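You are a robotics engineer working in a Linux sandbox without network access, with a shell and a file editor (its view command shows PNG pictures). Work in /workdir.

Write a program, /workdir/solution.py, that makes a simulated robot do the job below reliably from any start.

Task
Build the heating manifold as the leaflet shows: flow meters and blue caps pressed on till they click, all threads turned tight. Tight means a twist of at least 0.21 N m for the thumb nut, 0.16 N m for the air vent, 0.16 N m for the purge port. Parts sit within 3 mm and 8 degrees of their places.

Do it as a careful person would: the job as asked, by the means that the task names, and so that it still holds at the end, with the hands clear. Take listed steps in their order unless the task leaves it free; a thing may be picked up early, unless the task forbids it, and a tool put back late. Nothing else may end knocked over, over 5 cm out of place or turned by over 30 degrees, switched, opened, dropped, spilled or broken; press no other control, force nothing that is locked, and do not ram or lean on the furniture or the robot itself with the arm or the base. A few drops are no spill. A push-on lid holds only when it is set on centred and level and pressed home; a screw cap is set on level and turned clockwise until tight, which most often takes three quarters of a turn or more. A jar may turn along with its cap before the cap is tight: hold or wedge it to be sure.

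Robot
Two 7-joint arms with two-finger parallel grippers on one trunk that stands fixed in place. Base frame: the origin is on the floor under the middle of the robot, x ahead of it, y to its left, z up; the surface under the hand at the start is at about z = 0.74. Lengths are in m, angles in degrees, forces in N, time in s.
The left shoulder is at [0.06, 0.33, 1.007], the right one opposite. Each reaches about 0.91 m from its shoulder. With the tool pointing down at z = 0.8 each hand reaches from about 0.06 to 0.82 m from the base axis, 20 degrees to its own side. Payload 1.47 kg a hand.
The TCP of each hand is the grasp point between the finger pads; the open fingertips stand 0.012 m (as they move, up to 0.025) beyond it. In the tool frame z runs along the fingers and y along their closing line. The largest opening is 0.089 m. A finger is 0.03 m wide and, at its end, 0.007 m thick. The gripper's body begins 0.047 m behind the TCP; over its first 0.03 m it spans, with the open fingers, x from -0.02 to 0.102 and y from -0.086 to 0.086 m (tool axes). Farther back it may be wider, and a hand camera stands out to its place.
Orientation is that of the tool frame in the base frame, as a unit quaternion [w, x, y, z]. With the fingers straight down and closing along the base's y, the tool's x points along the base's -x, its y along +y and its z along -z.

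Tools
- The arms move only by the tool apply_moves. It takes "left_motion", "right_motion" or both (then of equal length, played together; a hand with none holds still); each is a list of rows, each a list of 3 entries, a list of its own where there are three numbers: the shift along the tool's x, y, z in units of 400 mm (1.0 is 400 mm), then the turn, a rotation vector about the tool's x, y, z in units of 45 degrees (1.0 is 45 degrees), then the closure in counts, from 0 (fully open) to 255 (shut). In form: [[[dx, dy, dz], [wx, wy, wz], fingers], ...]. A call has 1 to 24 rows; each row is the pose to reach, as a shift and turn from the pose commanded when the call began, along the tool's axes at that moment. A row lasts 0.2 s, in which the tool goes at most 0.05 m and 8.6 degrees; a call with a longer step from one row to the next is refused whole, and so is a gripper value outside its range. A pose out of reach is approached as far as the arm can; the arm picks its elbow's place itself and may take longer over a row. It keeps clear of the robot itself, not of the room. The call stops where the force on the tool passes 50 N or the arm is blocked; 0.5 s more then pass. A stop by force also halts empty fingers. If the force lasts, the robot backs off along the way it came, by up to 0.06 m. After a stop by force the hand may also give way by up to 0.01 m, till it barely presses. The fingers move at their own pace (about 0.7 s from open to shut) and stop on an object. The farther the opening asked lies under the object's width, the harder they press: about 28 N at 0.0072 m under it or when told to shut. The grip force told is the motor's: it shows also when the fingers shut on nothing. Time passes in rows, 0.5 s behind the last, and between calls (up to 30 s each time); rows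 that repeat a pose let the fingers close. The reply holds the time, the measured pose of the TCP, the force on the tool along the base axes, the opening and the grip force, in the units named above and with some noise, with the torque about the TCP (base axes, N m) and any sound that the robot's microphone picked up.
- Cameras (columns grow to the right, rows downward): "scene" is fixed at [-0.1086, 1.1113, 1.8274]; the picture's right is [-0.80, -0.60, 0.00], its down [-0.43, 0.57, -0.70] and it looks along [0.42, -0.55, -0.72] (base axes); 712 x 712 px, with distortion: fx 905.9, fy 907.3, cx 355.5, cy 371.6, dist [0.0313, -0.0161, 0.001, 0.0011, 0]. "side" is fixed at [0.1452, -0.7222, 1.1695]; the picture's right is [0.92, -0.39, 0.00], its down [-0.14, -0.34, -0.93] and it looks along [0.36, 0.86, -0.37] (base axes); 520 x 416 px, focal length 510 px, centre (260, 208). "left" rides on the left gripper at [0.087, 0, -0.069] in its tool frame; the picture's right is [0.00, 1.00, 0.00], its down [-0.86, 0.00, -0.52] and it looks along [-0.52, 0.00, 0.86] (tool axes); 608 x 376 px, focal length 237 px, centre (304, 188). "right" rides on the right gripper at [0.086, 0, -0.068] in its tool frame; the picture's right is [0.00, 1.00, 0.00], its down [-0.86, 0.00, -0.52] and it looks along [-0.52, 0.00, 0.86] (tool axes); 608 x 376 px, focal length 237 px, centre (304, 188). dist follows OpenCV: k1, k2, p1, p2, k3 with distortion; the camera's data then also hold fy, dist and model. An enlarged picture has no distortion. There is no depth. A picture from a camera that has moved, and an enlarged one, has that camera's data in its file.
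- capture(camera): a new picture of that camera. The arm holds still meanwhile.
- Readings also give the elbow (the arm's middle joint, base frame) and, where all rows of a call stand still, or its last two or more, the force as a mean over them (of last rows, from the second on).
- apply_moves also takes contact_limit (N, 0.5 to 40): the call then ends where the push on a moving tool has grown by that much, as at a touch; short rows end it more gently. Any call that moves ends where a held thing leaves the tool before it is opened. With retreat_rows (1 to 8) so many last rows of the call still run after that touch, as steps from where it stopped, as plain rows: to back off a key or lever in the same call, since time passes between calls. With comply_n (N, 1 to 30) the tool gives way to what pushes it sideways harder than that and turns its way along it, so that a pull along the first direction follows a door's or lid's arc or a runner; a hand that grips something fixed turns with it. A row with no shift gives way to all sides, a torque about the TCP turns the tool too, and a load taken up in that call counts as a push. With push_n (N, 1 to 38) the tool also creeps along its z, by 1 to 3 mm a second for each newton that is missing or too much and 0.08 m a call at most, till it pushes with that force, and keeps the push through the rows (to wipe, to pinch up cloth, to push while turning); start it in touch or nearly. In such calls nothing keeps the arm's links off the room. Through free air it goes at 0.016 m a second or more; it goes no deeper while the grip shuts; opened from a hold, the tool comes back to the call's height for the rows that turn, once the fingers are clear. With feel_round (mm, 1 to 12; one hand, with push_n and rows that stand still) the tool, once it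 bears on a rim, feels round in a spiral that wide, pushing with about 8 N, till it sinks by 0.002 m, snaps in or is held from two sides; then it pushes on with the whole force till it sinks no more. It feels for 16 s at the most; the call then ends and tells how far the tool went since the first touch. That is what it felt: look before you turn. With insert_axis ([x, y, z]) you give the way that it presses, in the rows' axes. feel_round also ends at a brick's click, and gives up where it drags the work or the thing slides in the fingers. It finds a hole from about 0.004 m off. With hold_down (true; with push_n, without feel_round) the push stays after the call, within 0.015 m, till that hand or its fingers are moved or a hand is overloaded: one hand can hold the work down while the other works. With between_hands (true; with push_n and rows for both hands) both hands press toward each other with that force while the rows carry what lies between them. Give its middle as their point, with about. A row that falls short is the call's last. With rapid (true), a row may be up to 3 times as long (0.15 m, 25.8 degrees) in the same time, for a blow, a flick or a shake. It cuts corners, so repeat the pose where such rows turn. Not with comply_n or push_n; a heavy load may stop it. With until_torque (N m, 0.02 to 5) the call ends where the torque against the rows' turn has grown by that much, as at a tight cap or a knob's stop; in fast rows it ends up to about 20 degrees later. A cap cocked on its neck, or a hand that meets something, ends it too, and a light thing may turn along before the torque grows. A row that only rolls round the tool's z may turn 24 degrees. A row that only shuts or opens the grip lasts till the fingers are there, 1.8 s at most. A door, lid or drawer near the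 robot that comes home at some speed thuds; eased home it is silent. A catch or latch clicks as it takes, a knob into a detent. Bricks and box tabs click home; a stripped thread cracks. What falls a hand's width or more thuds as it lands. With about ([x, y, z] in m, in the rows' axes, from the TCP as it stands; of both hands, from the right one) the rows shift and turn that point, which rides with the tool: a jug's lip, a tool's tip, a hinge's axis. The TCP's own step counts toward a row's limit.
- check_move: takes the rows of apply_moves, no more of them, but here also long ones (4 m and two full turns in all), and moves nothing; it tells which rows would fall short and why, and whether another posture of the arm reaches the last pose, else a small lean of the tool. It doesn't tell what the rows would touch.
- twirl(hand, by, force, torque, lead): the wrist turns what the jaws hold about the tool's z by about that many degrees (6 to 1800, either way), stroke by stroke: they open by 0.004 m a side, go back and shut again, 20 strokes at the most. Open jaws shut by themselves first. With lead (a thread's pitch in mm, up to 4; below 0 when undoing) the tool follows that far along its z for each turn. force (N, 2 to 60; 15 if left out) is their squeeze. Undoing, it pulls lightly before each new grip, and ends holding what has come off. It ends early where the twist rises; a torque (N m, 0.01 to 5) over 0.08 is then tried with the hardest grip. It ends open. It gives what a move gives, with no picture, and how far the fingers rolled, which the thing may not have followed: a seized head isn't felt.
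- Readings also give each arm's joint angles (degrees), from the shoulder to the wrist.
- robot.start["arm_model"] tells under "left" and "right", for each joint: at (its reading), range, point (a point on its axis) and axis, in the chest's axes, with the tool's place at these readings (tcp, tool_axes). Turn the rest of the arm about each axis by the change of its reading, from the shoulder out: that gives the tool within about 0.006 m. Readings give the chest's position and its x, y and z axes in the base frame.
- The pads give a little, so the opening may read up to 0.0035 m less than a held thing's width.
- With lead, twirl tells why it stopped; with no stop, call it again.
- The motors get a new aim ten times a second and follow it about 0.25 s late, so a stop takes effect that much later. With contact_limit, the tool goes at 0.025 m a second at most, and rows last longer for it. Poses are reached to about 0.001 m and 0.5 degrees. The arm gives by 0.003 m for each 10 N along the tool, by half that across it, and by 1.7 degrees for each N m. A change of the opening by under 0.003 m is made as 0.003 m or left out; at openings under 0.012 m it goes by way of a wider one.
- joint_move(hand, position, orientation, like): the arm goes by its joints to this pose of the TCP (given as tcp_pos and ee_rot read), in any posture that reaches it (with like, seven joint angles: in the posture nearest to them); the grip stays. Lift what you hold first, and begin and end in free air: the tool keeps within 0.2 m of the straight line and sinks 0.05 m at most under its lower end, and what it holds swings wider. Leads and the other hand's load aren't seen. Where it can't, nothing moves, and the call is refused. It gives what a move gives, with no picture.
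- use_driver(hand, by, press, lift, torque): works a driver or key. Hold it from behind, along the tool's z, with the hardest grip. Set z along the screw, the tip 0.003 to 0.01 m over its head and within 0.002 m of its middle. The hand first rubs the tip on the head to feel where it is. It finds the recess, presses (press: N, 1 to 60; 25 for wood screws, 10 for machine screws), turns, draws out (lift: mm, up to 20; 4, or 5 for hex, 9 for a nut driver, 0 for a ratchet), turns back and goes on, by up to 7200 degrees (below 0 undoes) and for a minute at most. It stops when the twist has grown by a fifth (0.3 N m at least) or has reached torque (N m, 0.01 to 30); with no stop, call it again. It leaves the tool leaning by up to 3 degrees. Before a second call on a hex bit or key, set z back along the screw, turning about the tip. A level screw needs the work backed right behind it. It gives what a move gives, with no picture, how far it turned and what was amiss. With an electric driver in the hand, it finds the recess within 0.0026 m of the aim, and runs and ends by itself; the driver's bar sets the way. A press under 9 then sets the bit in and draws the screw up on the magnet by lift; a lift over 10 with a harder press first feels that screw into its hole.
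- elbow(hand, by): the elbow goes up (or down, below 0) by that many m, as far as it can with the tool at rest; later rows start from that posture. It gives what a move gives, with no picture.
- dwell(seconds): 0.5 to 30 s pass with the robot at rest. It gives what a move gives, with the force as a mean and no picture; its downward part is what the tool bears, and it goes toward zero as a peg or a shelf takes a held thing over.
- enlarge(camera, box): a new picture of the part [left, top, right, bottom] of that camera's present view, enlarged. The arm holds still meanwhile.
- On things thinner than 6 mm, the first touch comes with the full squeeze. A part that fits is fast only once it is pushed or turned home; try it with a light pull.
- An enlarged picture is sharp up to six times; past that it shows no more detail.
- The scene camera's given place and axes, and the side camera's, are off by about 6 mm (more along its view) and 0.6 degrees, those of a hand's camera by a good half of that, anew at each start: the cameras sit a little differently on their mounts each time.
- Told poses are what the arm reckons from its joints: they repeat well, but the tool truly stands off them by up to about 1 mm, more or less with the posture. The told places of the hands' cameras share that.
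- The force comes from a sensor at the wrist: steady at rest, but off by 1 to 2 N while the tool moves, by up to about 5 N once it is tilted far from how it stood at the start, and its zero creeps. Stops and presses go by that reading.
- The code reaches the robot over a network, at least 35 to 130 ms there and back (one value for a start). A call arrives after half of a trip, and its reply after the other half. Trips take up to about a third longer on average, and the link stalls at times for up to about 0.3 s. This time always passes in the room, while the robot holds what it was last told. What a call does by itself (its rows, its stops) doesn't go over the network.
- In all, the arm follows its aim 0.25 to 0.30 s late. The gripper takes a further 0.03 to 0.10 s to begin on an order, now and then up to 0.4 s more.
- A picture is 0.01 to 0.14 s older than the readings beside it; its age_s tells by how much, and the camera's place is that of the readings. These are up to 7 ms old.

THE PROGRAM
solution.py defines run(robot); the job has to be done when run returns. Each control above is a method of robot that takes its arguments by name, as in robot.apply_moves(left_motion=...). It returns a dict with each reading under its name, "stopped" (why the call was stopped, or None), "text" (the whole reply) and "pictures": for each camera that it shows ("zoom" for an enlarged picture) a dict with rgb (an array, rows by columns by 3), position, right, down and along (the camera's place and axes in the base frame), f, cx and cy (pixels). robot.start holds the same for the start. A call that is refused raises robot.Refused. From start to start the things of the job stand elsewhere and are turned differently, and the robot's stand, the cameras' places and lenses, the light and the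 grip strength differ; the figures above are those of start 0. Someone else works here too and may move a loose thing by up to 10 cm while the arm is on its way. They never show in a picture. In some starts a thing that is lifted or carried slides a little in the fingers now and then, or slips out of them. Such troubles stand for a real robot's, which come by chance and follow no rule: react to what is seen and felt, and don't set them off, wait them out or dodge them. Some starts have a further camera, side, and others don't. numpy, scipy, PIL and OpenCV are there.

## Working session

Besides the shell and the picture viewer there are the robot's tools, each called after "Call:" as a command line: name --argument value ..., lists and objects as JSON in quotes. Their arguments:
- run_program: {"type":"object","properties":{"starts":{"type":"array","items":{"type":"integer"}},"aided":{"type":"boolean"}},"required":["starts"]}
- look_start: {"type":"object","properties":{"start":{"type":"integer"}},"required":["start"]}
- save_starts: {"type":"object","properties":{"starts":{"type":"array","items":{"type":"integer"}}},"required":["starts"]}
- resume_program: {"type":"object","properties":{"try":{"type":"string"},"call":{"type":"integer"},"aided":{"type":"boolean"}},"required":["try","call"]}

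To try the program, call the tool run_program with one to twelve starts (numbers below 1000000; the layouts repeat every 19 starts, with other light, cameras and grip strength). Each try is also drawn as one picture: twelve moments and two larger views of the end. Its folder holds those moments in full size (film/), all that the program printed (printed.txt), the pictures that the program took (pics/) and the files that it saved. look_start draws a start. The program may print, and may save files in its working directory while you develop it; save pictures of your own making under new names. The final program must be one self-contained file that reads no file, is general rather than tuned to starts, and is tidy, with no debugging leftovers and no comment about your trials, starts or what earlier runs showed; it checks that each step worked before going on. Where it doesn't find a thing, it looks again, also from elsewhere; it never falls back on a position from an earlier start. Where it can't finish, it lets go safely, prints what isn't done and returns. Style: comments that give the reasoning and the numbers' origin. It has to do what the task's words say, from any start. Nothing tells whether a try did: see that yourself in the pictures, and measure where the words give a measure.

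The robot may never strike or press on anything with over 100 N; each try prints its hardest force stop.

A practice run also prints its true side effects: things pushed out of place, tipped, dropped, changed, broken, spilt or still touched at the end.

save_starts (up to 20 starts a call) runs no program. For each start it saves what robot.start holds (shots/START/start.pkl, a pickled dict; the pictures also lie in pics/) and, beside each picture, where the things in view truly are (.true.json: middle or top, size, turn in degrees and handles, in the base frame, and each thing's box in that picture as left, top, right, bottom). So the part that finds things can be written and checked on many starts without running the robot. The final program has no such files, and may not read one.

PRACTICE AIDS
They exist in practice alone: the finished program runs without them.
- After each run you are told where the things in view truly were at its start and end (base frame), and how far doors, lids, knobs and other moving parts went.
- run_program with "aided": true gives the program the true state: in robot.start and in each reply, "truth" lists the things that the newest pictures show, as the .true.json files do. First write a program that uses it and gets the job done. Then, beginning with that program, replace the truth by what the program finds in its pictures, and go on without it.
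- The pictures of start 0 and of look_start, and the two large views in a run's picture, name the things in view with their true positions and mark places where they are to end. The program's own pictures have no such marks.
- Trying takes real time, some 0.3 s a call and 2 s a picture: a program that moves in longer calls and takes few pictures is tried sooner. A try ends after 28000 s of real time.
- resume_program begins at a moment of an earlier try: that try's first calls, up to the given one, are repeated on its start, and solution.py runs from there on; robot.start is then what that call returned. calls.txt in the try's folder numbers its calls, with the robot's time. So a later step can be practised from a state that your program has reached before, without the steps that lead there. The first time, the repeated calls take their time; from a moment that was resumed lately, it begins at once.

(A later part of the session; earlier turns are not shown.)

```bash
cd /workdir && cat src/g_work.py
```

```text
# ---------------------------------------------------------------- handling

# How far over its seat a part first meets its host, and how far over it the part rests unforced.
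ENTRIES = {SUPPLY: (17, 0), RETURN: (17, 0), STRAP: (26, 0), NUT: (16, 7.5), METER: (12, 1), RING: (38, 0),
           INSERT: (12, 10.5), CAP: (26, 2.2), PURGE: (10, 7), VENT: (10, 7)}
# Where to try next if it lands beside its hole: the camera is least sure along the tool's x.
SEARCH = ((0, 0), (-1.5, 0), (1.5, 0), (-3, 0), (3, 0), (0, 1.5), (0, -1.5))


def lined_up(tool, in_hand, stop, kind):
    """The tool pose nearest to this one that has the held thing at a stop."""
    held = tool @ in_hand
    if kind.long:
        goal = min((stop @ spin for spin in spins(kind)), key=lambda goal: norm(rotation_vector(goal @ inv(held))))
    else:
        goal = pose(stop[:3, 3], (turn(*swing(held[:3, 2], stop[:3, 2])) @ held)[:3, :3])
    return goal @ inv(in_hand)


class Errand:
    """One planned move of one thing, carried out."""

    def __init__(self, bench, thing, move):
        self.bench, self.thing, self.kind, self.move = bench, thing, thing.kind, move
        self.hand, self.host = move.hand, move.host
        self.grip = inv(thing.pose) @ move.take.tool
        # On the table the thing is let go as the planned hold has it, which may be leaning.
        self.seat = inv(self.host.pose) @ move.stop if self.host else move.give.tool @ inv(self.grip)
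        fall = (move.give.tool @ inv(self.grip) - move.stop)[2, 3]
        self.entry, self.rest = ((0, 0) if not self.host else (STEMS[self.kind], fall) if self.host.kind is BLOCK
                                 else ENTRIES[self.kind])
        self.way_back = None        # the errand to where it came from, once it is in the hand
        self.free_force = None

    def note(self, tag, *more):
        self.bench.note(tag, self.thing, *more)

    @property
    def others(self):
        return self.bench.apart_from([self.thing])

    @property
    def stop(self):
        return self.host.pose @ self.seat if self.host else self.seat

    @property
    def height(self):
        """Of the thing over its stop."""
        return self.thing.pose[2, 3] - self.stop[2, 3]

    @property
    def held_depth(self):
        """How far the thing can sink before it has left the fingers."""
        return self.thing.corners[:, 2].max() - lowest_tip(self.hand.pose, self.hand.opening)

    def aim(self, height, offset=(0, 0)):
        """The tool pose that has the thing so high over its stop."""
        sideways = self.move.give.tool[:3, 1]
        return (shift(*(offset[0] * np.cross(UP, sideways) + offset[1] * sideways + height * UP))
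                @ lined_up(self.move.give.tool, self.hand.in_hand, self.stop, self.kind))

    def trouble(self, what):
        return Trouble(f'the {self.kind.name} {what}')

    def missing(self, what):
        self.bench.doubt(self.thing)
        return self.trouble(what)

    def take(self):
        """Looks at the thing from just over it, where the fingers are about to go, and grips it."""
        hand, thing, take, planned = self.hand, self.thing, self.move.take, self.thing.pose
        self.bench.travel(hand, backed_off(take.tool, 80), take.opening)
        hand.asked, hand.heard = take.opening, ''
        hand.move(backed_off(take.tool, 45))
        view = hand.close_up(thing.corners)
        sure = sureness(thing, [view], self.others, 4)
        self.note('look', [view], sure, agreement(thing, [view], self.others), thing.middle - carry(planned, thing.kind.middle))
        if sure < 0.25 - 0.07 * thing.doubts:
            thing.pose = planned
            raise self.missing('is not where it was')
        if self.kind.long or lies(thing.pose):
            tool = thing.pose @ inv(planned) @ take.tool
        else:
            tool = shift(*(thing.pose - planned)[:3, 3]) @ take.tool
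        if norm(tool[:3, 3] - take.tool[:3, 3]) > 4 and np.isinf(Ground(self.others).squeeze(tool, take.opening, 0)):
            raise self.trouble('is too near to something for this grasp')
        hand.move(backed_off(tool, 35))
        hand.move(tool, contact_limit=8)
        error = inv(hand.pose) @ tool
        if norm(error[:3, 3]) > 3:
            raise self.trouble('could not be reached')
        hand.grip(0)
        if not (5 if self.move.rough else self.move.width - 6) < hand.opening < self.move.width + 4:
            raise self.missing(f'is not between the fingers, which shut to {hand.opening:.0f} mm')
        hand.load, hand.in_hand = thing, shift(error[0, 3], 0, error[2, 3]) @ inv(tool) @ thing.pose
        there = take._replace(tool=tool)
        self.way_back = Errand(self.bench, thing, self.move._replace(take=there, give=there, host=thing.host, stop=thing.pose))
        thing.host, thing.perched, thing.doubts = None, False, 0

    def lift(self, by):
        """Pulls gently, so as not to lift what the thing may be stuck in; a bar itself weighs 6 N."""
        if self.hand.move(shift(z=by) @ self.hand.pose, contact_limit=14 if self.kind in BARS else 8):
            raise self.trouble('does not come free')

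    def slide(self, view):
        """Works out from a picture how far the thing has slid in the fingers, and how it sits now.

        One picture does not tell a shift along its line of sight, but a thing slides the way
        that its weight pulls: down, or what was down when it was taken.  For slides under
        2 mm the grasp tells its place better than the picture does.
        """
        if self.move.rough:
            return 0
        hand, thing, fits = self.hand, self.thing, []
        earlier = -hand.pose[:3, :3] @ self.move.take.tool[2, :3]
        for way, by in product([-UP] + [earlier] * int(earlier[2] > -0.8), np.arange(0, max(self.held_depth, 10), 3)):
            guess = Thing(self.kind, shift(*way * by) @ thing.pose)
            frame = shift(*hand.at) @ turn(*swing(UP, way))
            support = fit([guess], [view], self.others, (0.15, 0.15, 2, 0.2, 0.2, 0.2), (2, 1, 0.5), frame)
            by = (guess.middle - thing.middle) @ way
            score = support * agreement(guess, [view], self.others)[0] * (1 - 0.015 * min(abs(by), 10) - 0.1 * (by < -2))
            fits.append((score, support, by, way))
        score, support, by, way = max(fits, key=lambda entry: entry[0])
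        self.note('hold', [view], support, by, way[2], *['%.1f:%.2f' % (entry[2], entry[0]) for entry in sorted(fits, key=lambda e: -e[0])[:4]])
        if support < 0.45 and self.host:
            raise self.trouble('sits badly in the fingers')
        if score < 0.25 or by < 1.8:
            return 0
        thing.pose = shift(*way * by) @ thing.pose
        hand.in_hand = inv(hand.pose) @ thing.pose
        return by

    def pick_up(self):
        """Lifts the thing so high that it cannot slide back into a hole, and looks whether it has come along."""
        hand, resting = self.hand, self.thing.corners
        self.lift(30 if self.kind.long else max(self.held_depth + 14, 30))
        try:
            if self.slide(hand.close_up(np.vstack([self.thing.corners, resting]), 2.2)) > 7:
                raise self.trouble('has slid too far in the fingers')
        except Trouble:
            hand.move(self.way_back.move.give.tool, contact_limit=3)
            self.way_back.let_go()
            raise

    def roll_over(self):
        """Turns a bar about its axis by the end that is held, high enough for the hexagon's corners."""
        hand, at = self.hand, self.thing.pose
        by = rotation_vector(inv(at) @ self.move.stop)[1]
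        hand.follow([shift(z=5) @ at @ turn(y=by * part) @ inv(at) @ hand.pose for part in np.linspace(0, 1, 16)])
        hand.move(shift(z=-5) @ hand.pose, contact_limit=4)

    def line_up(self):
        """One picture shows the thing in the fingers and its place just under it."""
        hand = self.hand
        for _ in range(4):
            hand.move(self.aim(self.entry + 8), contact_limit=8)
            view = hand.close_up(np.vstack([self.thing.corners, carry(self.stop, self.kind.corners)]), 2.2)
            was = self.stop
            if not self.slide(view):
                support = self.bench.refit(self.host, [view]) if self.host else 1
                self.note('line', [], support, (inv(hand.pose) @ (self.stop - was))[:3, 3])
                if support < 0.45:
                    raise Trouble(f'the {self.host.kind.name} is not where it was')
                if norm((self.stop - was)[:3, 3]) < 2.5:
                    return
        raise self.trouble('does not keep still over its place')

    def bear_down(self, done, most, step, twist=0, patience=2):
        """Steps straight down till done(), with a push of about most at the hardest; returns whether done.

        Side forces, from a chamfer or from the arm's own give, are taken back by 0.3 mm for each N.
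        A twist under load lets the part slide, since friction then acts round it and not along it.
        """
        lowest, stuck, log = np.inf, 0, []
        while not done():
            push = self.hand.force() - self.free_force
            log.append('%.1f/%.1f' % (self.height, push[2]))
            sideways = np.clip(0.3 * push * (1, 1, 0), -1, 1)
            if push[2] < most - step:
                stopped = self.hand.nudge(sideways - step * UP)
            else:
                stuck, lowest = (0, self.height) if self.height < lowest - 0.4 else (stuck + 1, lowest)
                stopped = stuck >= patience or self.hand.nudge(
                    sideways, twist * np.array([0.5, 1, 1, 0.5, 0, -0.5, -1, -1, -0.5]), self.thing.middle)
            if stopped or self.height < -4 or len(log) > 40:
                break
        self.note('bear', [], *log, '|', self.height, self.hand.pose[:3, :3].T @ (self.thing.pose - self.stop)[:3, 3], self.hand.pose[:3, :3].T @ (self.hand.force() - self.free_force), self.hand.heard)
        return done()

    def sink(self):
        """Lets the thing down with a light push: feeling its way at each edge, and quickly in between."""
        level = self.entry - 5
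        while True:
            level = max(level, self.rest + 0.5)
            self.bear_down(lambda: self.height < level, 4, 1.5, 8 * bool(self.host and not self.kind.long))
            if level == self.rest + 0.5 or self.height > level + 1.2:
                return
            self.hand.move(shift(z=self.rest - 1 - self.height) @ self.hand.pose, contact_limit=5)
            if self.height < self.rest + 1.5:
                return
            level = min(level - 1.5, self.height - 3)

    def lower(self):
        """Brings the thing over its stop and lowers it till it rests there."""
        hand = self.hand
        self.bench.travel(hand, self.aim(self.entry + 20))
        for offset in SEARCH:
            self.line_up()
            hand.move(self.aim(self.entry + 4, offset), contact_limit=8)
            self.free_force = hand.force()
            self.sink()
            self.note('down', [], self.height, hand.force() - self.free_force, hand.opening)
            if self.height < self.rest + 2.5 or not self.host:
                return
            self.lift(self.entry + 6 - self.height)
        raise self.trouble('does not go in')

    def regrip(self):
        """Takes the resting thing anew if it has slid, so that pushes and turns go along its axis."""
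        hand = self.hand
        point = carry(self.thing.pose, (0, 0, HOLDS[self.kind].tips))
        tool = pinch(self.thing, point, pose(rotation=hand.pose[:3, :3]), point[2], width=self.move.width)[0]
        if norm(tool[:3, 3] - hand.at) > 2:
            self.note('regrip', [], tool[:3, 3] - hand.at)
            hand.load = None
            hand.grip(self.move.give.opening)
            hand.move(tool, contact_limit=8)
            hand.grip(0)
            hand.load, hand.in_hand = self.thing, inv(hand.pose) @ self.thing.pose

    def click(self):
        """A push fit takes 35 N at most (task text), so a part that is down and bears more has clicked before."""
        clicked = self.bear_down(lambda: 'snap' in self.hand.heard or 'click' in self.hand.heard, 40, 2.5, patience=1)
        return clicked or self.height < 1 and (self.hand.force() - self.free_force)[2] > 36

    def wring(self):
        self.bear_down(lambda: self.height < -1, 10, 2.5, 16)
        return self.height < 1

    def screw(self):
        hand, start, seated = self.hand, self.hand.at[2], self.hand.at[2] - self.height
        torque, lead = (0.32, 1.25) if self.kind is NUT else (0.25, 1.0)
        hand.load, rolled = None, 0
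        for _ in range(5):
            stopped = hand.call('twirl', hand=hand.side, by=900, force=15, torque=torque, lead=lead)
            hand.asked, rolled = hand.opening, rolled + hand.reply['fingers rolled']
            self.note('twirl', [], hand.at[2] - seated, rolled, stopped)
            if stopped:
                return 'torque asked for' in stopped
            hand.move(shift(z=max(start - lead * rolled / 360, seated) - hand.at[2]) @ hand.pose)
        return False

    def let_go(self):
        hand, thing = self.hand, self.thing
        hand.load, self.way_back = None, None
        thing.pose = lined_up(hand.pose, hand.in_hand, self.stop, self.kind) @ hand.in_hand if self.host else self.move.stop
        thing.host = self.host
        thing.perched = not self.host and thing.corners[:, 2].min() > 2
        hand.grip(max(self.move.give.opening, hand.opening + 4))
        hand.move(backed_off(hand.pose, 50))

    def inspect(self):
        """Looks at the thing that has just been put down; returns whether it is as low as it should be."""
        thing = self.thing
        view = self.hand.close_up(thing.corners, 2.2)
        if not self.host:       # it may have rolled, and one that was turned over may have fallen either way
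            turned = abs(self.grip[2, :3] @ self.move.take.tool[2, :3] - self.move.stop[2, 2]) > 0.5
            sure = sureness(thing, [view], self.others, 6)
            self.note('rests', [view], sure, turned, thing.middle - carry(self.stop, self.kind.middle))
            if (turned or self.move.rough or sure < 0.45) and not self.bench.examine(thing):
                raise self.missing('has not stayed where it was put')
            return True
        host_support = self.bench.refit(self.host, [view])
        play, fits = 1.5 if self.kind.long else 0.4, []
        for height in (0, 3, 6, 9):
            guess = Thing(self.kind, shift(z=height) @ thing.pose)
            support = fit([guess], [view], self.others, (play, play, 0.6, 0.2, 0.2, 1 if self.kind.long else 20), (1, 0.5))
            fits.append((support * agreement(guess, [view], self.others)[0], support, guess.pose - thing.pose))
        self.note('inspect', [view], host_support, *['%.1f:%.2f/%.2f' % (c[2, 3], a, b) for a, b, c in fits], fits[0][2][:2, 3])
        score, support, change = max(fits, key=lambda entry: entry[0])
        if support < 0.55:
            raise self.missing('does not show in its place')
        if change[2, 3] > 2.8 and score > 1.15 * fits[0][0]:
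            thing.pose = thing.pose + change
            return False
        if self.kind.long:
            thing.pose = shift(z=-fits[0][2][2, 3]) @ (thing.pose + fits[0][2])
        return self.kind not in BARS or self.centred()

    def centred(self):
        """The clips do not hold a bar lengthwise, so it is measured against the plate at one end."""
        bar, views = self.thing, self.bench.peer(carry(self.host.pose, (self.seat[0, 3], STUD_OUT, 50)), [], 1)
        on_plate = [thing for thing in self.bench.group(self.host) if thing is not bar]
        fit(on_plate, views, self.bench.apart_from(on_plate), (0.3, 3, 0.1, 0.01, 0.01, 0.05), (4, 2, 1, 0.5), self.host.pose)
        fit([bar], views, self.others, (0.3, 3, 0.1, 0.01, 0.01, 0.05), (4, 2, 1, 0.5), bar.pose)
        self.note('centred', views, (inv(self.stop) @ bar.pose)[:3, 3])
        return abs((inv(self.stop) @ bar.pose)[1, 3]) < 2

    def run(self, finish=None):
        """Does the move; returns whether the thing then is home at its stop."""
        try:
            in_place = finish and self.thing.host is self.host      # left half done by an earlier errand
            self.take()
            if in_place:
                self.free_force = self.hand.force()
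            elif self.move.rough and self.kind in BARS:
                self.roll_over()
            else:
                self.pick_up()
                self.lower()
            if finish:
                self.way_back = None
                self.regrip()
            home = finish(self) if finish else True
            self.let_go()
            return self.inspect() and home
        except Trouble:
            self.back_out()
            raise

    def put_back(self):
        """Returns the thing to where it came from: high over everything and gently, since the map is in doubt."""
        hand, back = self.hand, self.way_back
        self.lift(max(130 - self.thing.corners[:, 2].min(), 5))
        self.bench.cross(hand, back.aim(0), over_table=130)
        if not hand.move(back.aim(back.entry + 20), contact_limit=5):
            back.lower()
        back.let_go()

    def back_out(self):
        """Gets the hand free and clear after a trouble, and notes where to seek a thing that got loose."""
        hand, thing = self.hand, self.thing
        hand.spoilt.append((self.move.give if self.way_back else self.move.take).tool)
        if hand.load and self.way_back:
            with suppress(Trouble):
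                self.put_back()
        if hand.load:
            with suppress(Trouble):
                hand.move(shift(z=-thing.corners[:, 2].min()) @ hand.pose, contact_limit=4)
        if hand.load or hand.opening < 3 and thing in self.bench.things:
            thing.pose = shift(z=-thing.corners[:, 2].min()) @ thing.pose
            for errand in (self.way_back, self):
                if errand and errand.host and norm((errand.stop - thing.pose)[:2, 3]) < 40:
                    thing.pose, thing.host = shift(z=errand.rest * (errand.host.kind is not BLOCK)) @ errand.stop, errand.host
            self.bench.doubt(thing)
        hand.load = None
        hand.grip(max(hand.opening + 6, self.move.width + 7))
        hand.move(backed_off(hand.pose, 30))
        hand.move(shift(z=max(200 - hand.at[2], 0)) @ hand.pose)


# ------------------------------------------------------------------- the job

class Step(NamedTuple):
    kind: Kind
    host: Kind
    seat: np.ndarray        # in the host's frame
    finish: object = None


STUDS = (STUD_OUT, -STUD_OUT)
STEPS = [Step(SUPPLY, PLATE, shift(-BAR_SIDEWAYS, 0, BAR_HEIGHT)), Step(RETURN, PLATE, shift(BAR_SIDEWAYS, 0, BAR_HEIGHT)),
         *(Step(STRAP, PLATE, shift(0, y, 48) @ turn(z=90)) for y in STUDS),
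         *(Step(NUT, PLATE, shift(0, y, 58), Errand.screw) for y in STUDS),
         *(Step(METER, SUPPLY, shift(0, y, 18), Errand.click) for y in PORTS[:3]),
         *(Step(RING, SUPPLY, shift(0, y, 38)) for y in PORTS[:3]),
         *(Step(INSERT, RETURN, shift(0, y, 18), Errand.wring) for y in PORTS[:3]),
         *(Step(CAP, RETURN, shift(0, y, 20), Errand.click) for y in PORTS[:3]),
         Step(PURGE, RETURN, shift(0, PORTS[3], 20), Errand.screw), Step(VENT, SUPPLY, shift(0, PORTS[3], 20), Errand.screw)]


class Fitter(Bench):
    """Works through the leaflet's steps."""

    def open_steps(self):
        return [step for step in STEPS if not any(thing.step is step for thing in self.things)]

    def planner(self, thing, without=None):
        return Planner(thing, self.hands, self.apart_from([without]), self.spots)

    def choose(self, step, host):
        """The thing to move next for a step, and how."""
        seat = host.pose @ step.seat
        loose = [thing for thing in self.all(step.kind) if not thing.step]
        if not loose:
            raise Trouble(f'no {step.kind.name} is in sight')
        loose = [thing for thing in loose if thing.host is host] or loose
        movable = [thing for thing in self.things if thing.kind in HOLDS and not thing.step]
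        underside = Thing(step.kind, seat).surface(3, -UP)[0]
        # First to go aside is what is in the part's place, and what rests unsurely on something else.
        in_the_way = [thing for thing in neighbours(host, movable, 0) if not thing.host and Ground([thing]).over(underside, 4) < 2]
        in_the_way += [thing for thing in movable if thing.perched and any(thing is part or lies_on(thing, part) for part in loose)]
        for thing in in_the_way:
            if move := self.planner(thing).aside():
                return thing, move
        _, move, thing = min([(*self.planner(thing).toward(host, seat), thing) for thing in loose], key=lambda plan: plan[0])
        if move:
            return thing, move
        # None can be got there as it lies.  What hems it in goes to where there is more room, or it does itself.
        for thing in loose:
            hemming = [] if self.planner(thing).takes(thing.pose) else [
                other for other in neighbours(thing, movable, 40) if self.planner(thing, other).takes(thing.pose)]
            for other in hemming + [thing]:
                if move := self.planner(other).aside():
                    return other, move
        raise Trouble(f'there is no way to get at the {step.kind.name}')

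    def advance(self, step):
        """Makes one move toward a step."""
        if not self.all(step.host):
            raise Trouble(f'the {step.host.name} is not in sight')
        host = self.all(step.host)[0]
        thing, move = self.choose(step, host)
        self.note('plan', thing, [], move.hand.side, thing.middle, move.cost, move.host and move.host.kind.name, move.stop[:2, 3],
                  [round(np.degrees(np.arcsin(reach.tool[2, 0]))) for reach in (move.take, move.give)], move.width)
        if move.host is not host:
            Errand(self, thing, move).run()
            thing.moves += 1
        elif Errand(self, thing, move).run(step.finish):
            thing.step = step
        else:
            self.note('NOT HOME', thing, [])

    def build(self):
        """Goes on till all steps are done, or one has taken twenty moves or looks without success."""
        efforts = Counter()
        while steps := self.open_steps():
            efforts[id(steps[0])] += 1
            if efforts[id(steps[0])] > 20:
                return
            try:
                self.advance(steps[0])
            except Trouble as trouble:
                self.note('TROUBLE', None, [], trouble)
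                print(f'Looking again: {trouble}.')
                with suppress(Trouble):
                    self.review()


def run(robot):
    fitter = Fitter(robot)
    try:
        fitter.survey()
        fitter.build()
        for hand in fitter.hands:
            fitter.cross(hand, hand.park)
    except Trouble as trouble:
        print(f'Stopped: {trouble}.')
    left = fitter.open_steps()
    print('Not fitted: ' + ', '.join(step.kind.name for step in left) if left else 'The manifold is built.')
```

```bash
cd /workdir; cat dev/trace.py; cat dev/drop.py; cat lg.sh tr.sh ed.py; ls runs; cat t23.py
```

```text
# ---- development trace
import pickle, traceback, time as _time
np.set_printoptions(precision=1, suppress=True, linewidth=220)
_N=[0,0]; _T=[None]; _OUT=open('out.txt','a',buffering=1)
def _fmt(a): return '%.2f'%a if isinstance(a,(float,np.floating)) else '('+' '.join(map(_fmt,a))+')' if isinstance(a,tuple) else str(a)
def say(*a): _OUT.write('%d '%_N[0]+' '.join(map(_fmt,a))+'\n')
def _state(b): return dict(things=[(t.kind.name,t.pose,t.perched,b.things.index(t.host) if t.host in b.things else None) for t in b.things],area=b.area,spots=b.spots,hands=[(h.mount,h.table_tint,h.asked) for h in b.hands])
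def _note(self,tag,thing,views,*a):
    names=[]
    for v in views:
        _N[1]+=1; names.append('n%03d'%_N[1])
        pickle.dump(dict(truth=_T[0],jpg=v.raw,f=v.focal,cx=v.centre[0]+.5,cy=v.centre[1]+.5,tool=v.tool,opening=v.opening,side=v.hand.side,tag=tag,index=self.things.index(thing) if thing in self.things else None,**_state(self)),open(names[-1]+'.pkl','wb'))
    if views and thing and _T[0]:
        ts=[t for t in (_T[0]['things'] if isinstance(_T[0],dict) else _T[0]) if t['name']==thing.kind.name]
        mid=thing.middle if thing.kind not in(SUPPLY,RETURN) else carry(thing.pose,(-7.5 if thing.kind is SUPPLY else 7.5,10,6))
        es=sorted([(norm(e:=np.array(t['centre'])*1000-TABLE-mid),i,e) for i,t in enumerate(ts)],key=lambda a:a[:2])
        if es and es[0][0]<25: t=ts[es[0][1]]; a+=('TRUE',views[0].tool[:3,:3].T@es[0][2],'tilt %.0f/%.0f'%(t['tilt'],angle_between(thing.axis,UP)))
    say(tag,thing.kind.name.split()[-1] if thing else '',*(names[:1]+names[-1:] if len(names)>2 else names),*a)
Bench.note=_note
_vi=View.__init__
def _view_init(self,picture,hand): _vi(self,picture,hand); self.raw=cv2.imencode('.png',np.asarray(picture['rgb']))[1]
View.__init__=_view_init
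class _Robot:
    def __init__(s,r): s.r=r; s.start=r.start; s.Refused=r.Refused
    def __getattr__(s,name):
        def call(**k):
            _N[0]+=1; r=getattr(s.r,name)(**k)
            if r.get('stopped') and not k.get('contact_limit') and name!='twirl': say('  stopped',name,r['stopped'][:150])
            if r.get('truth') and name in('enlarge','capture'): _T[:]=[r['truth']]
            if r.get('heard'): say('  heard',r['heard'])
            return r
        return call
_cross=Bench.cross
def _cross2(self,hand,goal,opening=None,**k):
    _cross(self,hand,goal,opening,**k); e=norm((hand.at-goal[:3,3])[:2]); a=norm(rotation_vector(hand.pose@inv(goal)))
    if e>3 or a>2: say('  SHORT',hand.side,goal[:3,3],e,a,hand.read('joint angles'))
Bench.cross=_cross2
_run=run
def run(robot):
    try: _run(_Robot(robot))
    except Exception: say(traceback.format_exc()[-700:])
    say('end, cpu',_time.process_time())


# ---- development: lets go of the load in mid-carry now and then
_RNG=[None]; _ARM=[None]; _DONE=Counter()
_P={NUT:.6,INSERT:.4,CAP:.4,RING:.2,METER:.15,VENT:.3,PURGE:.3,STRAP:.3,SUPPLY:.0,RETURN:.0}
_pick=Errand.pick_up
def _pick2(self):
    if _RNG[0] is None: _RNG[0]=np.random.default_rng(int(abs(self.bench.things[0].pose[:2,3]).sum()))
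    _pick(self)
    _ARM[0]=_RNG[0].random() if _RNG[0].random()<_P[self.kind] and _DONE[self.kind]<1+(self.kind.count>1) and sum(_DONE.values())<9 else None
Errand.pick_up=_pick2
_follow=Hand.follow
def _follow2(self,poses,**o):
    if _ARM[0] is None or not self.load: return _follow(self,poses,**o)
    k=max(int(_ARM[0]*(len(poses)-1)),1); _ARM[0]=None; _DONE[self.load.kind]+=1
    poses=list(poses)+[poses[-1]]*4
    if k>18:
        _follow(self,poses[:k-10]); poses=poses[k-10:]; k=10
    rows=self.rows(self.pose,poses[:k+2]+[poses[k+1]]*2); R=list(rows.values())[0]
    for r in R[k-1:k+2]: r[2]=255*(1-(self.opening+8)/FULL_OPENING)
    say('DROP',self.load.kind.name,k,len(poses)-4,(poses[k-1]@self.in_hand)[:3,3])
    self.call('apply_moves',**rows); self.grip(0); self.grip(0)
    say('  still held?',self.opening); return 'dropped'
Hand.follow=_follow2
#!/bin/bash
# lg.sh run pattern
grep -v -E "^ +(~|File|try|fitter|self|raise|Errand|_run|_N|return)" runs/$1/out.txt | grep -E "${2:-.}" | cut -c1-${3:-190}
#!/bin/bash
# tr.sh run [before] [after] [max] : context of troubles
grep -v -E "^[0-9]+ +(heard|line|down)" runs/$1/out.txt | grep -B${2:-3} -A${3:-3} -m${4:-4} -E "TROUBLE|NOT HOME" | cut -c1-${5:-200}
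def sub(f,a,b):
    f='src/'+f if not f.startswith(('src/','dev/','./')) else f
    s=open(f).read(); assert s.count(a)==1,(f,s.count(a),a); open(f,'w').write(s.replace(a,b))
def cut(f,a,b,new):
    "replace from a up to (not including) b"
    f='src/'+f if not f.startswith(('src/','dev/','./')) else f
    s=open(f).read(); assert s.count(a)==1,(f,s.count(a),a); i=s.index(a); j=len(s) if b is None else s.index(b,i+1); open(f,'w').write(s[:i]+new+s[j:])
002_start0
003_start0
004_start0
005_start0
006_start0
007_start0
008_start0
009_start0
010_start0
011_start0
012_start0
013_start0
014_start0
015_start0
016_start12
016_start7
017_start7
018_start0
018_start1
018_start2
018_start3
018_start4
018_start5
018_start6
018_start7
018_start8
018_start9
019_start10
019_start11
019_start12
019_start13
019_start14
019_start15
019_start16
019_start17
019_start18
020_start0
020_start1
020_start3
021_start0
021_start1
021_start3
021_start4
022_start0
022_start1
022_start2
022_start4
022_start5
022_start6
023_start0
024_start0
024_start4
024_start6
025_start21
025_start28
025_start29
025_start31
025_start32
025_start37
025_start6
026_start0
026_start1
026_start21
026_start28
026_start29
026_start3
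026_start31
026_start32
026_start37
026_start7
027_start1
027_start28
027_start7
028_start28
029_start1
029_start40
029_start42
029_start43
033_start1
033_start28
033_start42
033_start43
034_start1
034_start2003
034_start2010
034_start2028
from off import *
from multiprocessing import Pool
cv2.setNumThreads(1)
R=pickle.load(open('found.pkl','rb'))
class PH(Hand):
    def __init__(s,side): s.side=side; s.sign=1 if side=='left' else -1; s.shoulder=np.array(SHOULDERS[side]); s.spoilt=[]
def mk(K):
    F=Fitter.__new__(Fitter); F.things=K; F.hands=[PH('left'),PH('right')]
    hull=ConvexHull([t.middle[:2] for t in K if t.kind is not LEAFLET]).equations
    spots=grid(np.arange(180,800,50),np.arange(-490,900,50)); spots=spots[(spots@hull[:,:2].T+hull[:,2]).max(1)<0]
    F.spots=sorted(spots,key=lambda s:norm(s-(420,150))); return F
tl=lambda T:round(np.degrees(np.arcsin(T[2,0])))
def do(F,step):
    host=F.all(step.host)[0]; s=''; n=0; odd=False
    for it in range(6):
        try: t,m=F.choose(step,host)
        except Trouble: return s+' NONE',n,True
        n+=1; s+=' %s%s%s(%d/%d w%d %.0f+%.0f)'%('' if t.kind is step.kind else t.kind.name,m.hand.side[0],'P' if m.host is host else 'B' if m.host else 'T',tl(m.take.tool),tl(m.give.tool),m.width,m.take.cost,m.give.cost)
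        t.pose=m.stop; t.host=m.host; t.perched=False; t.moves+=1; odd|=m.take.cost>4 or m.give.cost>4
        if m.host is host: t.step=step; break
    return s,n,odd
def one(k):
    F=mk([Thing(NAME[n],p) for n,p in R[k][0]]); out=[]; N=0; t0=time.time()
    for t in F.things: t.perched=t.corners[:,2].min()>3
    for step in STEPS:
        s,n,odd=do(F,step); N+=n
        if odd or n>2: out.append(step.kind.name.split()[-1]+s)
        if 'NONE' in s: break
    print(k,N,'%.0fs'%(time.time()-t0),' | '.join(out),flush=True)
if __name__=='__main__': Pool(2).map(one,list(map(int,sys.argv[1:])) or range(19),1)
```

```bash
cd /workdir && grep -h "SHORT" runs/03*/out.txt | cut -c1-170 | head -50; echo; grep -h -c "" runs/034*/out.txt; sed -n 1,60p runs/034_start1/out.txt | cut -c1-200
```

```text
145   SHORT left [575.8 510.   65.7] 6.50 2.01 [ -5.8  26.2 -14.1 109.5   9.2  45.7 -27. ]
1099   SHORT right [ 280. -420.  300.] 3.06 0.47 [-33.  -48.8   7.5 143.    5.3  85.6 -28.7]
1454   SHORT left [ 475.2 -139.8  147.2] 3.17 0.08 [40.3 35.4 10.7 81.9 -7.  63.4  7.3]
157   SHORT right [ 280. -420.  300.] 3.10 0.23 [-22.4 -49.4   0.  143.9  -0.1  85.6 -22.3]
978   SHORT left [611.7 228.  105.8] 3.18 0.39 [ -2.   26.2  13.8 103.8  -7.9  51.2 -63.9]
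1269   SHORT left [ 479.4 -140.1  112.7] 4.35 0.21 [43.7 37.4  6.5 84.  -4.6 59.   6.1]
150   SHORT right [266.3 321.3 119.2] 109.11 85.98 [ 67.   75.3  31.2  23.1 -44.7  70.3 -16.6]
591   SHORT right [263.6 159.7 108. ] 8.55 0.65 [ 30.6  32.7  58.2 118.8 -80.1  74.  132.7]
601   SHORT right [369.5 -25.8  83.5] 214.20 101.71 [107.4  31.2 -29.  119.2 -52.1  39.1 126.2]
693   SHORT left [280. 620. 300.] 3.18 0.43 [-40.8 -22.2  -9.6 126.4  -3.9  75.8 -49. ]
758   SHORT right [318.1 347.7 108. ] 8.61 1.26 [-89.2 -42.4 152.8  97.5 -39.4   5.7  70.5]
992   SHORT right [ 280. -420.  300.] 3.52 0.38 [-25.2 -48.    2.2 143.3   1.5  84.8 -24.2]
1154   SHORT right [184.6 273.6 126.1] 23.72 2.70 [ 71.1  44.1  31.2  22.3 -24.4 115.8  -4. ]
1158   SHORT right [184.6 273.6 126.1] 130.33 102.45 [ 39.2   3.   39.9 110.7  -2.5  67.   37.6]

397
398
400
383
45 survey  n001 n010
45 found  23 0.44
72 review  n011 n018
72 gone 
101 review  n019 n026
101 gone 
101 found insert [595.7 101.   14. ] 0.00 0.65
109 examine insert n027 n028 [595.6 100.8  14. ] (0.72 0 56 False False) (0.71 0 79 False False) (0.65 1 101 True False) (0.64 1 109 True False) TRUE [-0.5 -0.5 -0.2] tilt 0/0
109 plan bar left [465.  404.8  24. ] 4.39 back plate [361.4 174. ] [0, 0] 32.40
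115 look bar n029 0.47 (0.68 0.50) [-0.2  0.  -0. ] TRUE [1.1 0.3 0. ] tilt 0/0
120 hold bar n030 0.80 0.19 -1.00 0.2:0.58 0.1:0.58 0.3:0.57 0.2:0.57 TRUE [ 1.5  0.6 -0.3] tilt 0/0
124 hold bar n031 0.82 0.11 -1.00 0.1:0.58 0.2:0.58 0.2:0.58 0.3:0.57 TRUE [ 1.8 -0.5  0.1] tilt 0/0
124 line bar 0.84 [ 0.   0.2 -0.3]
133 bear bar 21.0/0.0 19.5/-0.2 17.9/-0.3 16.2/-0.2 14.5/-0.0 13.8/-0.0 12.1/-0.2 | 10.29 [ -0.1  -0.4 -10.3] [-0.2  0.1  0.2] 
135 down bar -0.09 [-0.3  0.2  2. ] 32.10
138 inspect bar n032 0.78 -0.1:0.40/0.79 1.7:0.39/0.71 5.3:0.31/0.57 8.4:0.25/0.48 [-0. -0.] TRUE [ 1.2 -0.6  0.2] tilt 0/0
141 centred bar n033 [ 0.   0.4 -0. ] TRUE [0.2 1.  0.2] tilt 0/0
141 plan bar left [407.5 -59.4  24. ] 4.66 back plate [445.9 166.5] [0, 0] 32.40
144 look bar n034 0.54 (0.75 0.49) [-0.1  0.3 -0. ] TRUE [1.1 0.7 0. ] tilt 0/0
149 hold bar n035 0.78 0.23 -1.00 0.2:0.56 0.1:0.56 0.4:0.56 0.3:0.56 TRUE [ 1.2 -0.3  0.1] tilt 0/0
153 hold bar n036 0.80 0.35 -1.00 0.4:0.55 0.4:0.54 0.2:0.53 0.3:0.53 TRUE [ 0.6 -0.3 -0.1] tilt 1/0
153 line bar 0.82 [-0.3  0.3  0.2]
162 bear bar 20.9/0.0 19.4/-0.1 18.0/-0.0 16.5/-0.3 14.9/-0.1 13.7/-0.1 12.3/0.0 | 10.42 [ -0.2   0.1 -10.4] [0.  0.1 0.2] 
164 down bar 0.91 [-0.1  0.1  0.2] 32.10
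167 inspect bar n037 0.77 -0.2:0.40/0.76 1.9:0.36/0.67 5.4:0.29/0.55 8.7:0.25/0.50 [0.2 0. ] TRUE [ 1.3 -0.   0.1] tilt 0/0
170 centred bar n038 [ 0.6 -0.2 -0. ] TRUE [-0.3  1.2  0.1] tilt 0/0
170 plan strap left [253.8 144.7   5.1] 4.71 back plate [412.4 292.5] [0, 0] 20
174 look strap n039 0.72 (0.84 1.00) [ 0.1  0.  -0. ] TRUE [-0.3 -0.   0.1] tilt 0/0
179 hold strap n040 0.81 -0.40 -1.00 -0.4:0.59 -0.5:0.59 -0.6:0.59 3.6:0.40 TRUE [-0.5  0.4  0.2] tilt 0/1
182 hold strap n041 0.82 -0.59 -1.00 -0.6:0.41 -0.7:0.41 -0.5:0.41 4.2:0.28 TRUE [-1.   0.4  0.2] tilt 0/0
182 line strap 0.80 [-0.1  0.3 -0. ]
190 bear strap 29.8/0.0 28.6/0.0 27.1/0.1 25.4/-0.1 24.2/-0.0 22.5/0.1 | 20.83 [  0.3   0.6 -20.8] [ 0.4  0.2 -0.1] 
192 down strap 0.23 [ 0.6 -1.1  3.2] 20.00
195 inspect strap n042 0.82 -0.3:0.33/0.86 1.8:0.35/0.84 5.3:0.29/0.72 8.2:0.25/0.64 [-0.2 -0. ] TRUE [1.  0.3 0.1] tilt 0/0
195 plan strap right [244.5 327.2   5.1] 4.94 back plate [394.1  47.6] [0, 0] 20
202 look strap n043 0.69 (0.83 1.00) [ 0.1 -0.1 -0. ] TRUE [-0.   0.4  0.1] tilt 0/0
207 hold strap n044 0.81 -0.14 -1.00 -0.1:0.60 -0.2:0.60 -0.1:0.59 0.0:0.58 TRUE [ 0.2  0.1 -0.1] tilt 0/0
212 hold strap n045 0.78 -0.20 -1.00 -0.2:0.33 -0.1:0.32 -0.3:0.31 -0.1:0.31 TRUE [0.1 0.3 0.7] tilt 0/0
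212 line strap 0.77 [ 0.2 -0.9 -0.3]
220 bear strap 29.9/0.0 28.6/0.4 26.8/0.6 25.1/0.5 23.7/0.5 22.2/0.6 | 20.82 [ -0.2  -0.9 -20.8] [-0.4 -0.2 -0.3] 
222 down strap -0.38 [-0.1 -0.1  1. ] 20.00
225 inspect strap n046 0.77 -0.0:0.31/0.84 2.1:0.32/0.82 5.4:0.31/0.71 8.2:0.28/0.65 [-0.5  0.6] TRUE [-0.3 -0.1  0.1] tilt 0/0
225 plan nut left [566.9 181.3   7.1] 4.00 back plate [412.4 293.6] [0, 0] 29.40
233 look nut n047 0.77 (0.90 1.00) [-0.1  0.2 -0. ] TRUE [0.3 0.4 0.1] tilt 0/0
238 hold nut n048 0.85 0.16 -1.00 0.2:0.72 0.1:0.72 0.1:0.72 11.9:0.14 TRUE [-0.6  0.6  0.5] tilt 0/0
241 hold nut n049 0.86 0.16 -1.00 0.2:0.70 0.1:0.69 0.2:0.69 11.0:0.13 TRUE [-0.4 -0.   0.9] tilt 0/0
241 line nut 0.83 [-0.   1.3  0.1]
249 bear nut 19.9/0.0 18.4/0.0 16.7/-0.0 15.5/0.2 14.1/0.0 12.2/0.0 | 10.67 [  0.5   0.  -10.7] [ 0.2 -0.1 -0.1] 
251 down nut 8.07 [0.1 0.2 0.6] 29.30
252 twirl nut 4.37 900.00 None
254 twirl nut 2.47 1800.00 None
256 twirl nut 0.07 2167.00 the twist at the wrist rose to the torque asked for
259 inspect nut n050 0.81 -0.0:0.52/0.86 1.4:0.52/0.86 5.2:0.31/0.60 9.3:0.23/0.53 [0.1 0.1] TRUE [ 0.7  0.6 -0.3] tilt 0/0
259 plan nut left [565.6 293.2   7.1] 4.01 back plate [394.2  47.5] [0, 0] 29.40
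262 look nut n051 0.77 (0.90 1.00) [-0.2  0.3 -0. ] TRUE [-0.4  0.5  0.1] tilt 0/0
267 hold nut n052 0.86 0.31 -1.00 0.3:0.67 0.2:0.67 0.3:0.67 7.8:0.16 TRUE [-0.1  0.   0.6] tilt 0/0
267 DROP thumb nut 1 21 [565.1 293.   30.6]
271 TROUBLE  the thumb nut slipped out of the left hand
297 review  n053 n060
297 group plate 0.42 [-0.1  1.6  0.3]
```

```bash
cd /workdir && grep -h -E "bear (cap|meter).*(snap|click|/[23][0-9]\.)" runs/034*/out.txt | cut -c1-260 | head -40; grep -h -A12 -B3 "NOT HOME" runs/034*/out.txt | cut -c1-220 | head -60
```

```text
398 bear meter 1.7/0.8 1.6/5.3 1.6/12.0 1.5/16.3 1.2/23.5 0.6/24.8 | -0.60 [ 0.5 -0.2  0.6] [ -4.1   0.3 -28.2] snap
585 bear meter 1.0/0.6 1.0/4.8 0.9/11.8 0.8/16.5 0.7/22.0 0.7/25.9 | -0.51 [ 0.1 -0.2  0.5] [ -3.4   3.6 -28. ] snap
670 bear meter 1.4/0.4 1.3/3.8 1.3/8.1 1.2/10.6 1.2/15.4 1.3/17.1 1.2/21.1 1.0/23.9 0.9/25.7 | -0.03 [0.8 0.1 0. ] [ -2.7   0.5 -28.7] snap
1081 bear cap 0.9/0.3 0.8/3.0 0.8/6.2 0.7/9.1 0.7/12.1 0.6/13.8 0.6/16.3 0.4/20.0 | -0.49 [-0.2 -0.1  0.5] [ -2.    0.1 -21.6] snap
1266 bear cap 1.8/1.0 1.6/3.9 1.5/7.2 1.5/9.3 1.3/13.3 | 0.42 [-0.3  0.  -0.4] [ -3.6  -1.8 -15. ] snap
1353 bear cap 1.5/0.4 1.4/2.9 1.4/7.3 1.3/10.2 1.0/14.6 1.0/16.0 | 0.24 [-0.1  0.2 -0.2] [ -4.    1.2 -19.5] snap
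398 bear meter 1.6/0.2 1.4/5.2 1.3/11.8 1.2/16.0 | 0.21 [ 0.3 -0.3 -0.2] [ -5.7  -0.1 -20.9] snap
688 bear meter 0.8/0.2 0.8/5.2 0.7/12.1 0.6/16.9 0.5/22.2 | -0.38 [-0.1  0.1  0.4] [ -5.5   1.7 -24.9] snap
769 bear meter 1.0/0.9 1.0/3.0 0.9/7.9 0.9/9.9 0.8/14.6 0.8/16.9 0.7/20.6 0.7/22.4 | -0.18 [0.4 0.2 0.2] [ -2.9   0.2 -26. ] snap
1200 bear cap 2.1/1.4 2.0/4.7 2.0/10.9 2.0/15.1 | 0.62 [-0.2 -0.1 -0.6] [ -3.4   4.1 -19.4] snap
1245 bear cap 1.7/-0.2 1.5/2.5 1.4/6.2 1.4/9.0 1.4/12.0 1.3/14.3 1.3/17.2 1.2/19.8 0.4/22.2 -0.5/22.5 | -4.05 [ 0.9 -0.2  4.1] [  0.1  -0.  -21.9] 
1263 bear cap 0.0/0.0 -0.1/4.0 -0.2/10.4 -0.3/13.7 -0.4/19.4 -1.0/21.3 | -2.40 [-1.5 -0.4  2.4] [ -1.6   2.4 -23.4] snap
1325 bear cap 1.8/1.0 1.6/4.7 1.5/10.6 1.4/14.2 | 0.42 [ 0.  -0.2 -0.4] [ -4.4   2.7 -18.4] snap
404 bear meter 1.7/0.4 1.6/4.6 1.5/10.7 1.4/14.2 | 0.46 [ 0.7 -0.2 -0.5] [ -4.4   1.3 -18.6] snap
461 bear meter 1.8/0.4 1.7/4.6 1.6/10.9 1.6/15.3 | 0.26 [ 0.3 -0.1 -0.3] [ -5.9   0.3 -19.4] snap
547 bear meter 1.5/0.5 1.4/7.2 1.3/11.6 1.2/15.0 | 0.45 [-0.2  0.3 -0.5] [ -4.6   1.1 -19.6] snap
1082 bear cap 1.8/1.6 1.7/5.9 1.6/9.7 1.5/14.6 | 0.44 [ 0.2 -0.1 -0.4] [ -4.6  -2.5 -17.7] snap
1238 bear cap 2.4/0.8 2.2/4.4 2.1/9.6 1.9/13.2 | 0.75 [-0.3 -0.1 -0.7] [ -0.5  -3.9 -16.7] snap
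1306 bear cap 2.0/0.3 1.9/6.0 1.8/9.5 1.7/14.1 1.7/17.0 | 0.37 [-0.3 -0.1 -0.4] [ -3.2   3.4 -20.4] snap
584 bear meter 1.4/0.2 1.3/4.9 1.2/11.1 1.1/14.8 1.0/20.5 | 0.22 [ 0.7 -0.4 -0.2] [ -4.7   1.8 -22.6] snap
749 bear meter 2.4/0.5 2.3/4.7 2.2/11.1 2.1/15.1 | 0.93 [ 0.8 -0.2 -0.9] [ -3.7   3.  -19.5] snap
936 bear meter 0.9/3.2 0.8/7.7 | -0.25 [ 0.3 -0.1  0.2] [ -3.7   1.3 -13.6] snap
1235 down cap 1.64 [ 0.3 -0.3 -0.2] 29.60
1245 bear cap 1.7/-0.2 1.5/2.5 1.4/6.2 1.4/9.0 1.4/12.0 1.3/14.3 1.3/17.2 1.2/19.8 0.4/22.2 -0.5/22.5 | -4.05 [ 0.9 -0.2  4.1] [  0.1  -0.  -21.9] 
1248 inspect cap n221 0.80 0.7:0.65/0.87 1.8:0.64/0.87 3.0:0.61/0.85 9.2:0.32/0.61 [-0.4 -0.1]
1248 NOT HOME cap
1248 plan cap left [434.9 251.3  68.4] 5.18 return bar [434.9 251.3] [0, 0] 30.00
1254 look cap n222 0.65 (0.75 1.00) [-0.6  1.8  0. ]
1263   heard snap
1263 bear cap 0.0/0.0 -0.1/4.0 -0.2/10.4 -0.3/13.7 -0.4/19.4 -1.0/21.3 | -2.40 [-1.5 -0.4  2.4] [ -1.6   2.4 -23.4] snap
1266 inspect cap n223 0.82 -0.1:0.62/0.86 1.1:0.60/0.84 4.9:0.42/0.70 7.8:0.34/0.62 [-0.3  0.4]
1266 plan cap left [540.7 188.1  14.9] 9.53 None [530. 210.] [-35, 55] 30.00
1269 look cap n224 0.60 (0.75 1.00) [-0.3  1.8 -0. ] TRUE [ 0.7  1.7 -0.7] tilt 90/90
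1274 hold cap n225 0.85 0.16 -1.00 0.2:0.65 0.1:0.65 0.1:0.65 2.4:0.48 TRUE [ 0.8  0.8 -0.5] tilt 90/90
1279 hold cap n226 0.80 0.11 -0.00 0.1:0.64 0.1:0.64 0.5:0.64 0.1:0.64 TRUE [ 1.3 -0.2  0.5] tilt 1/0
1279 line cap 1 [0. 0. 0.]
1284 bear cap 4.4/0.0 3.0/0.1 1.2/-0.1 | -0.32 [-0.2  0.1  0.2] [0.1 0.1 0.2] 
1284 down cap -0.32 [-0.2 -0.2 -0. ] 29.60
```

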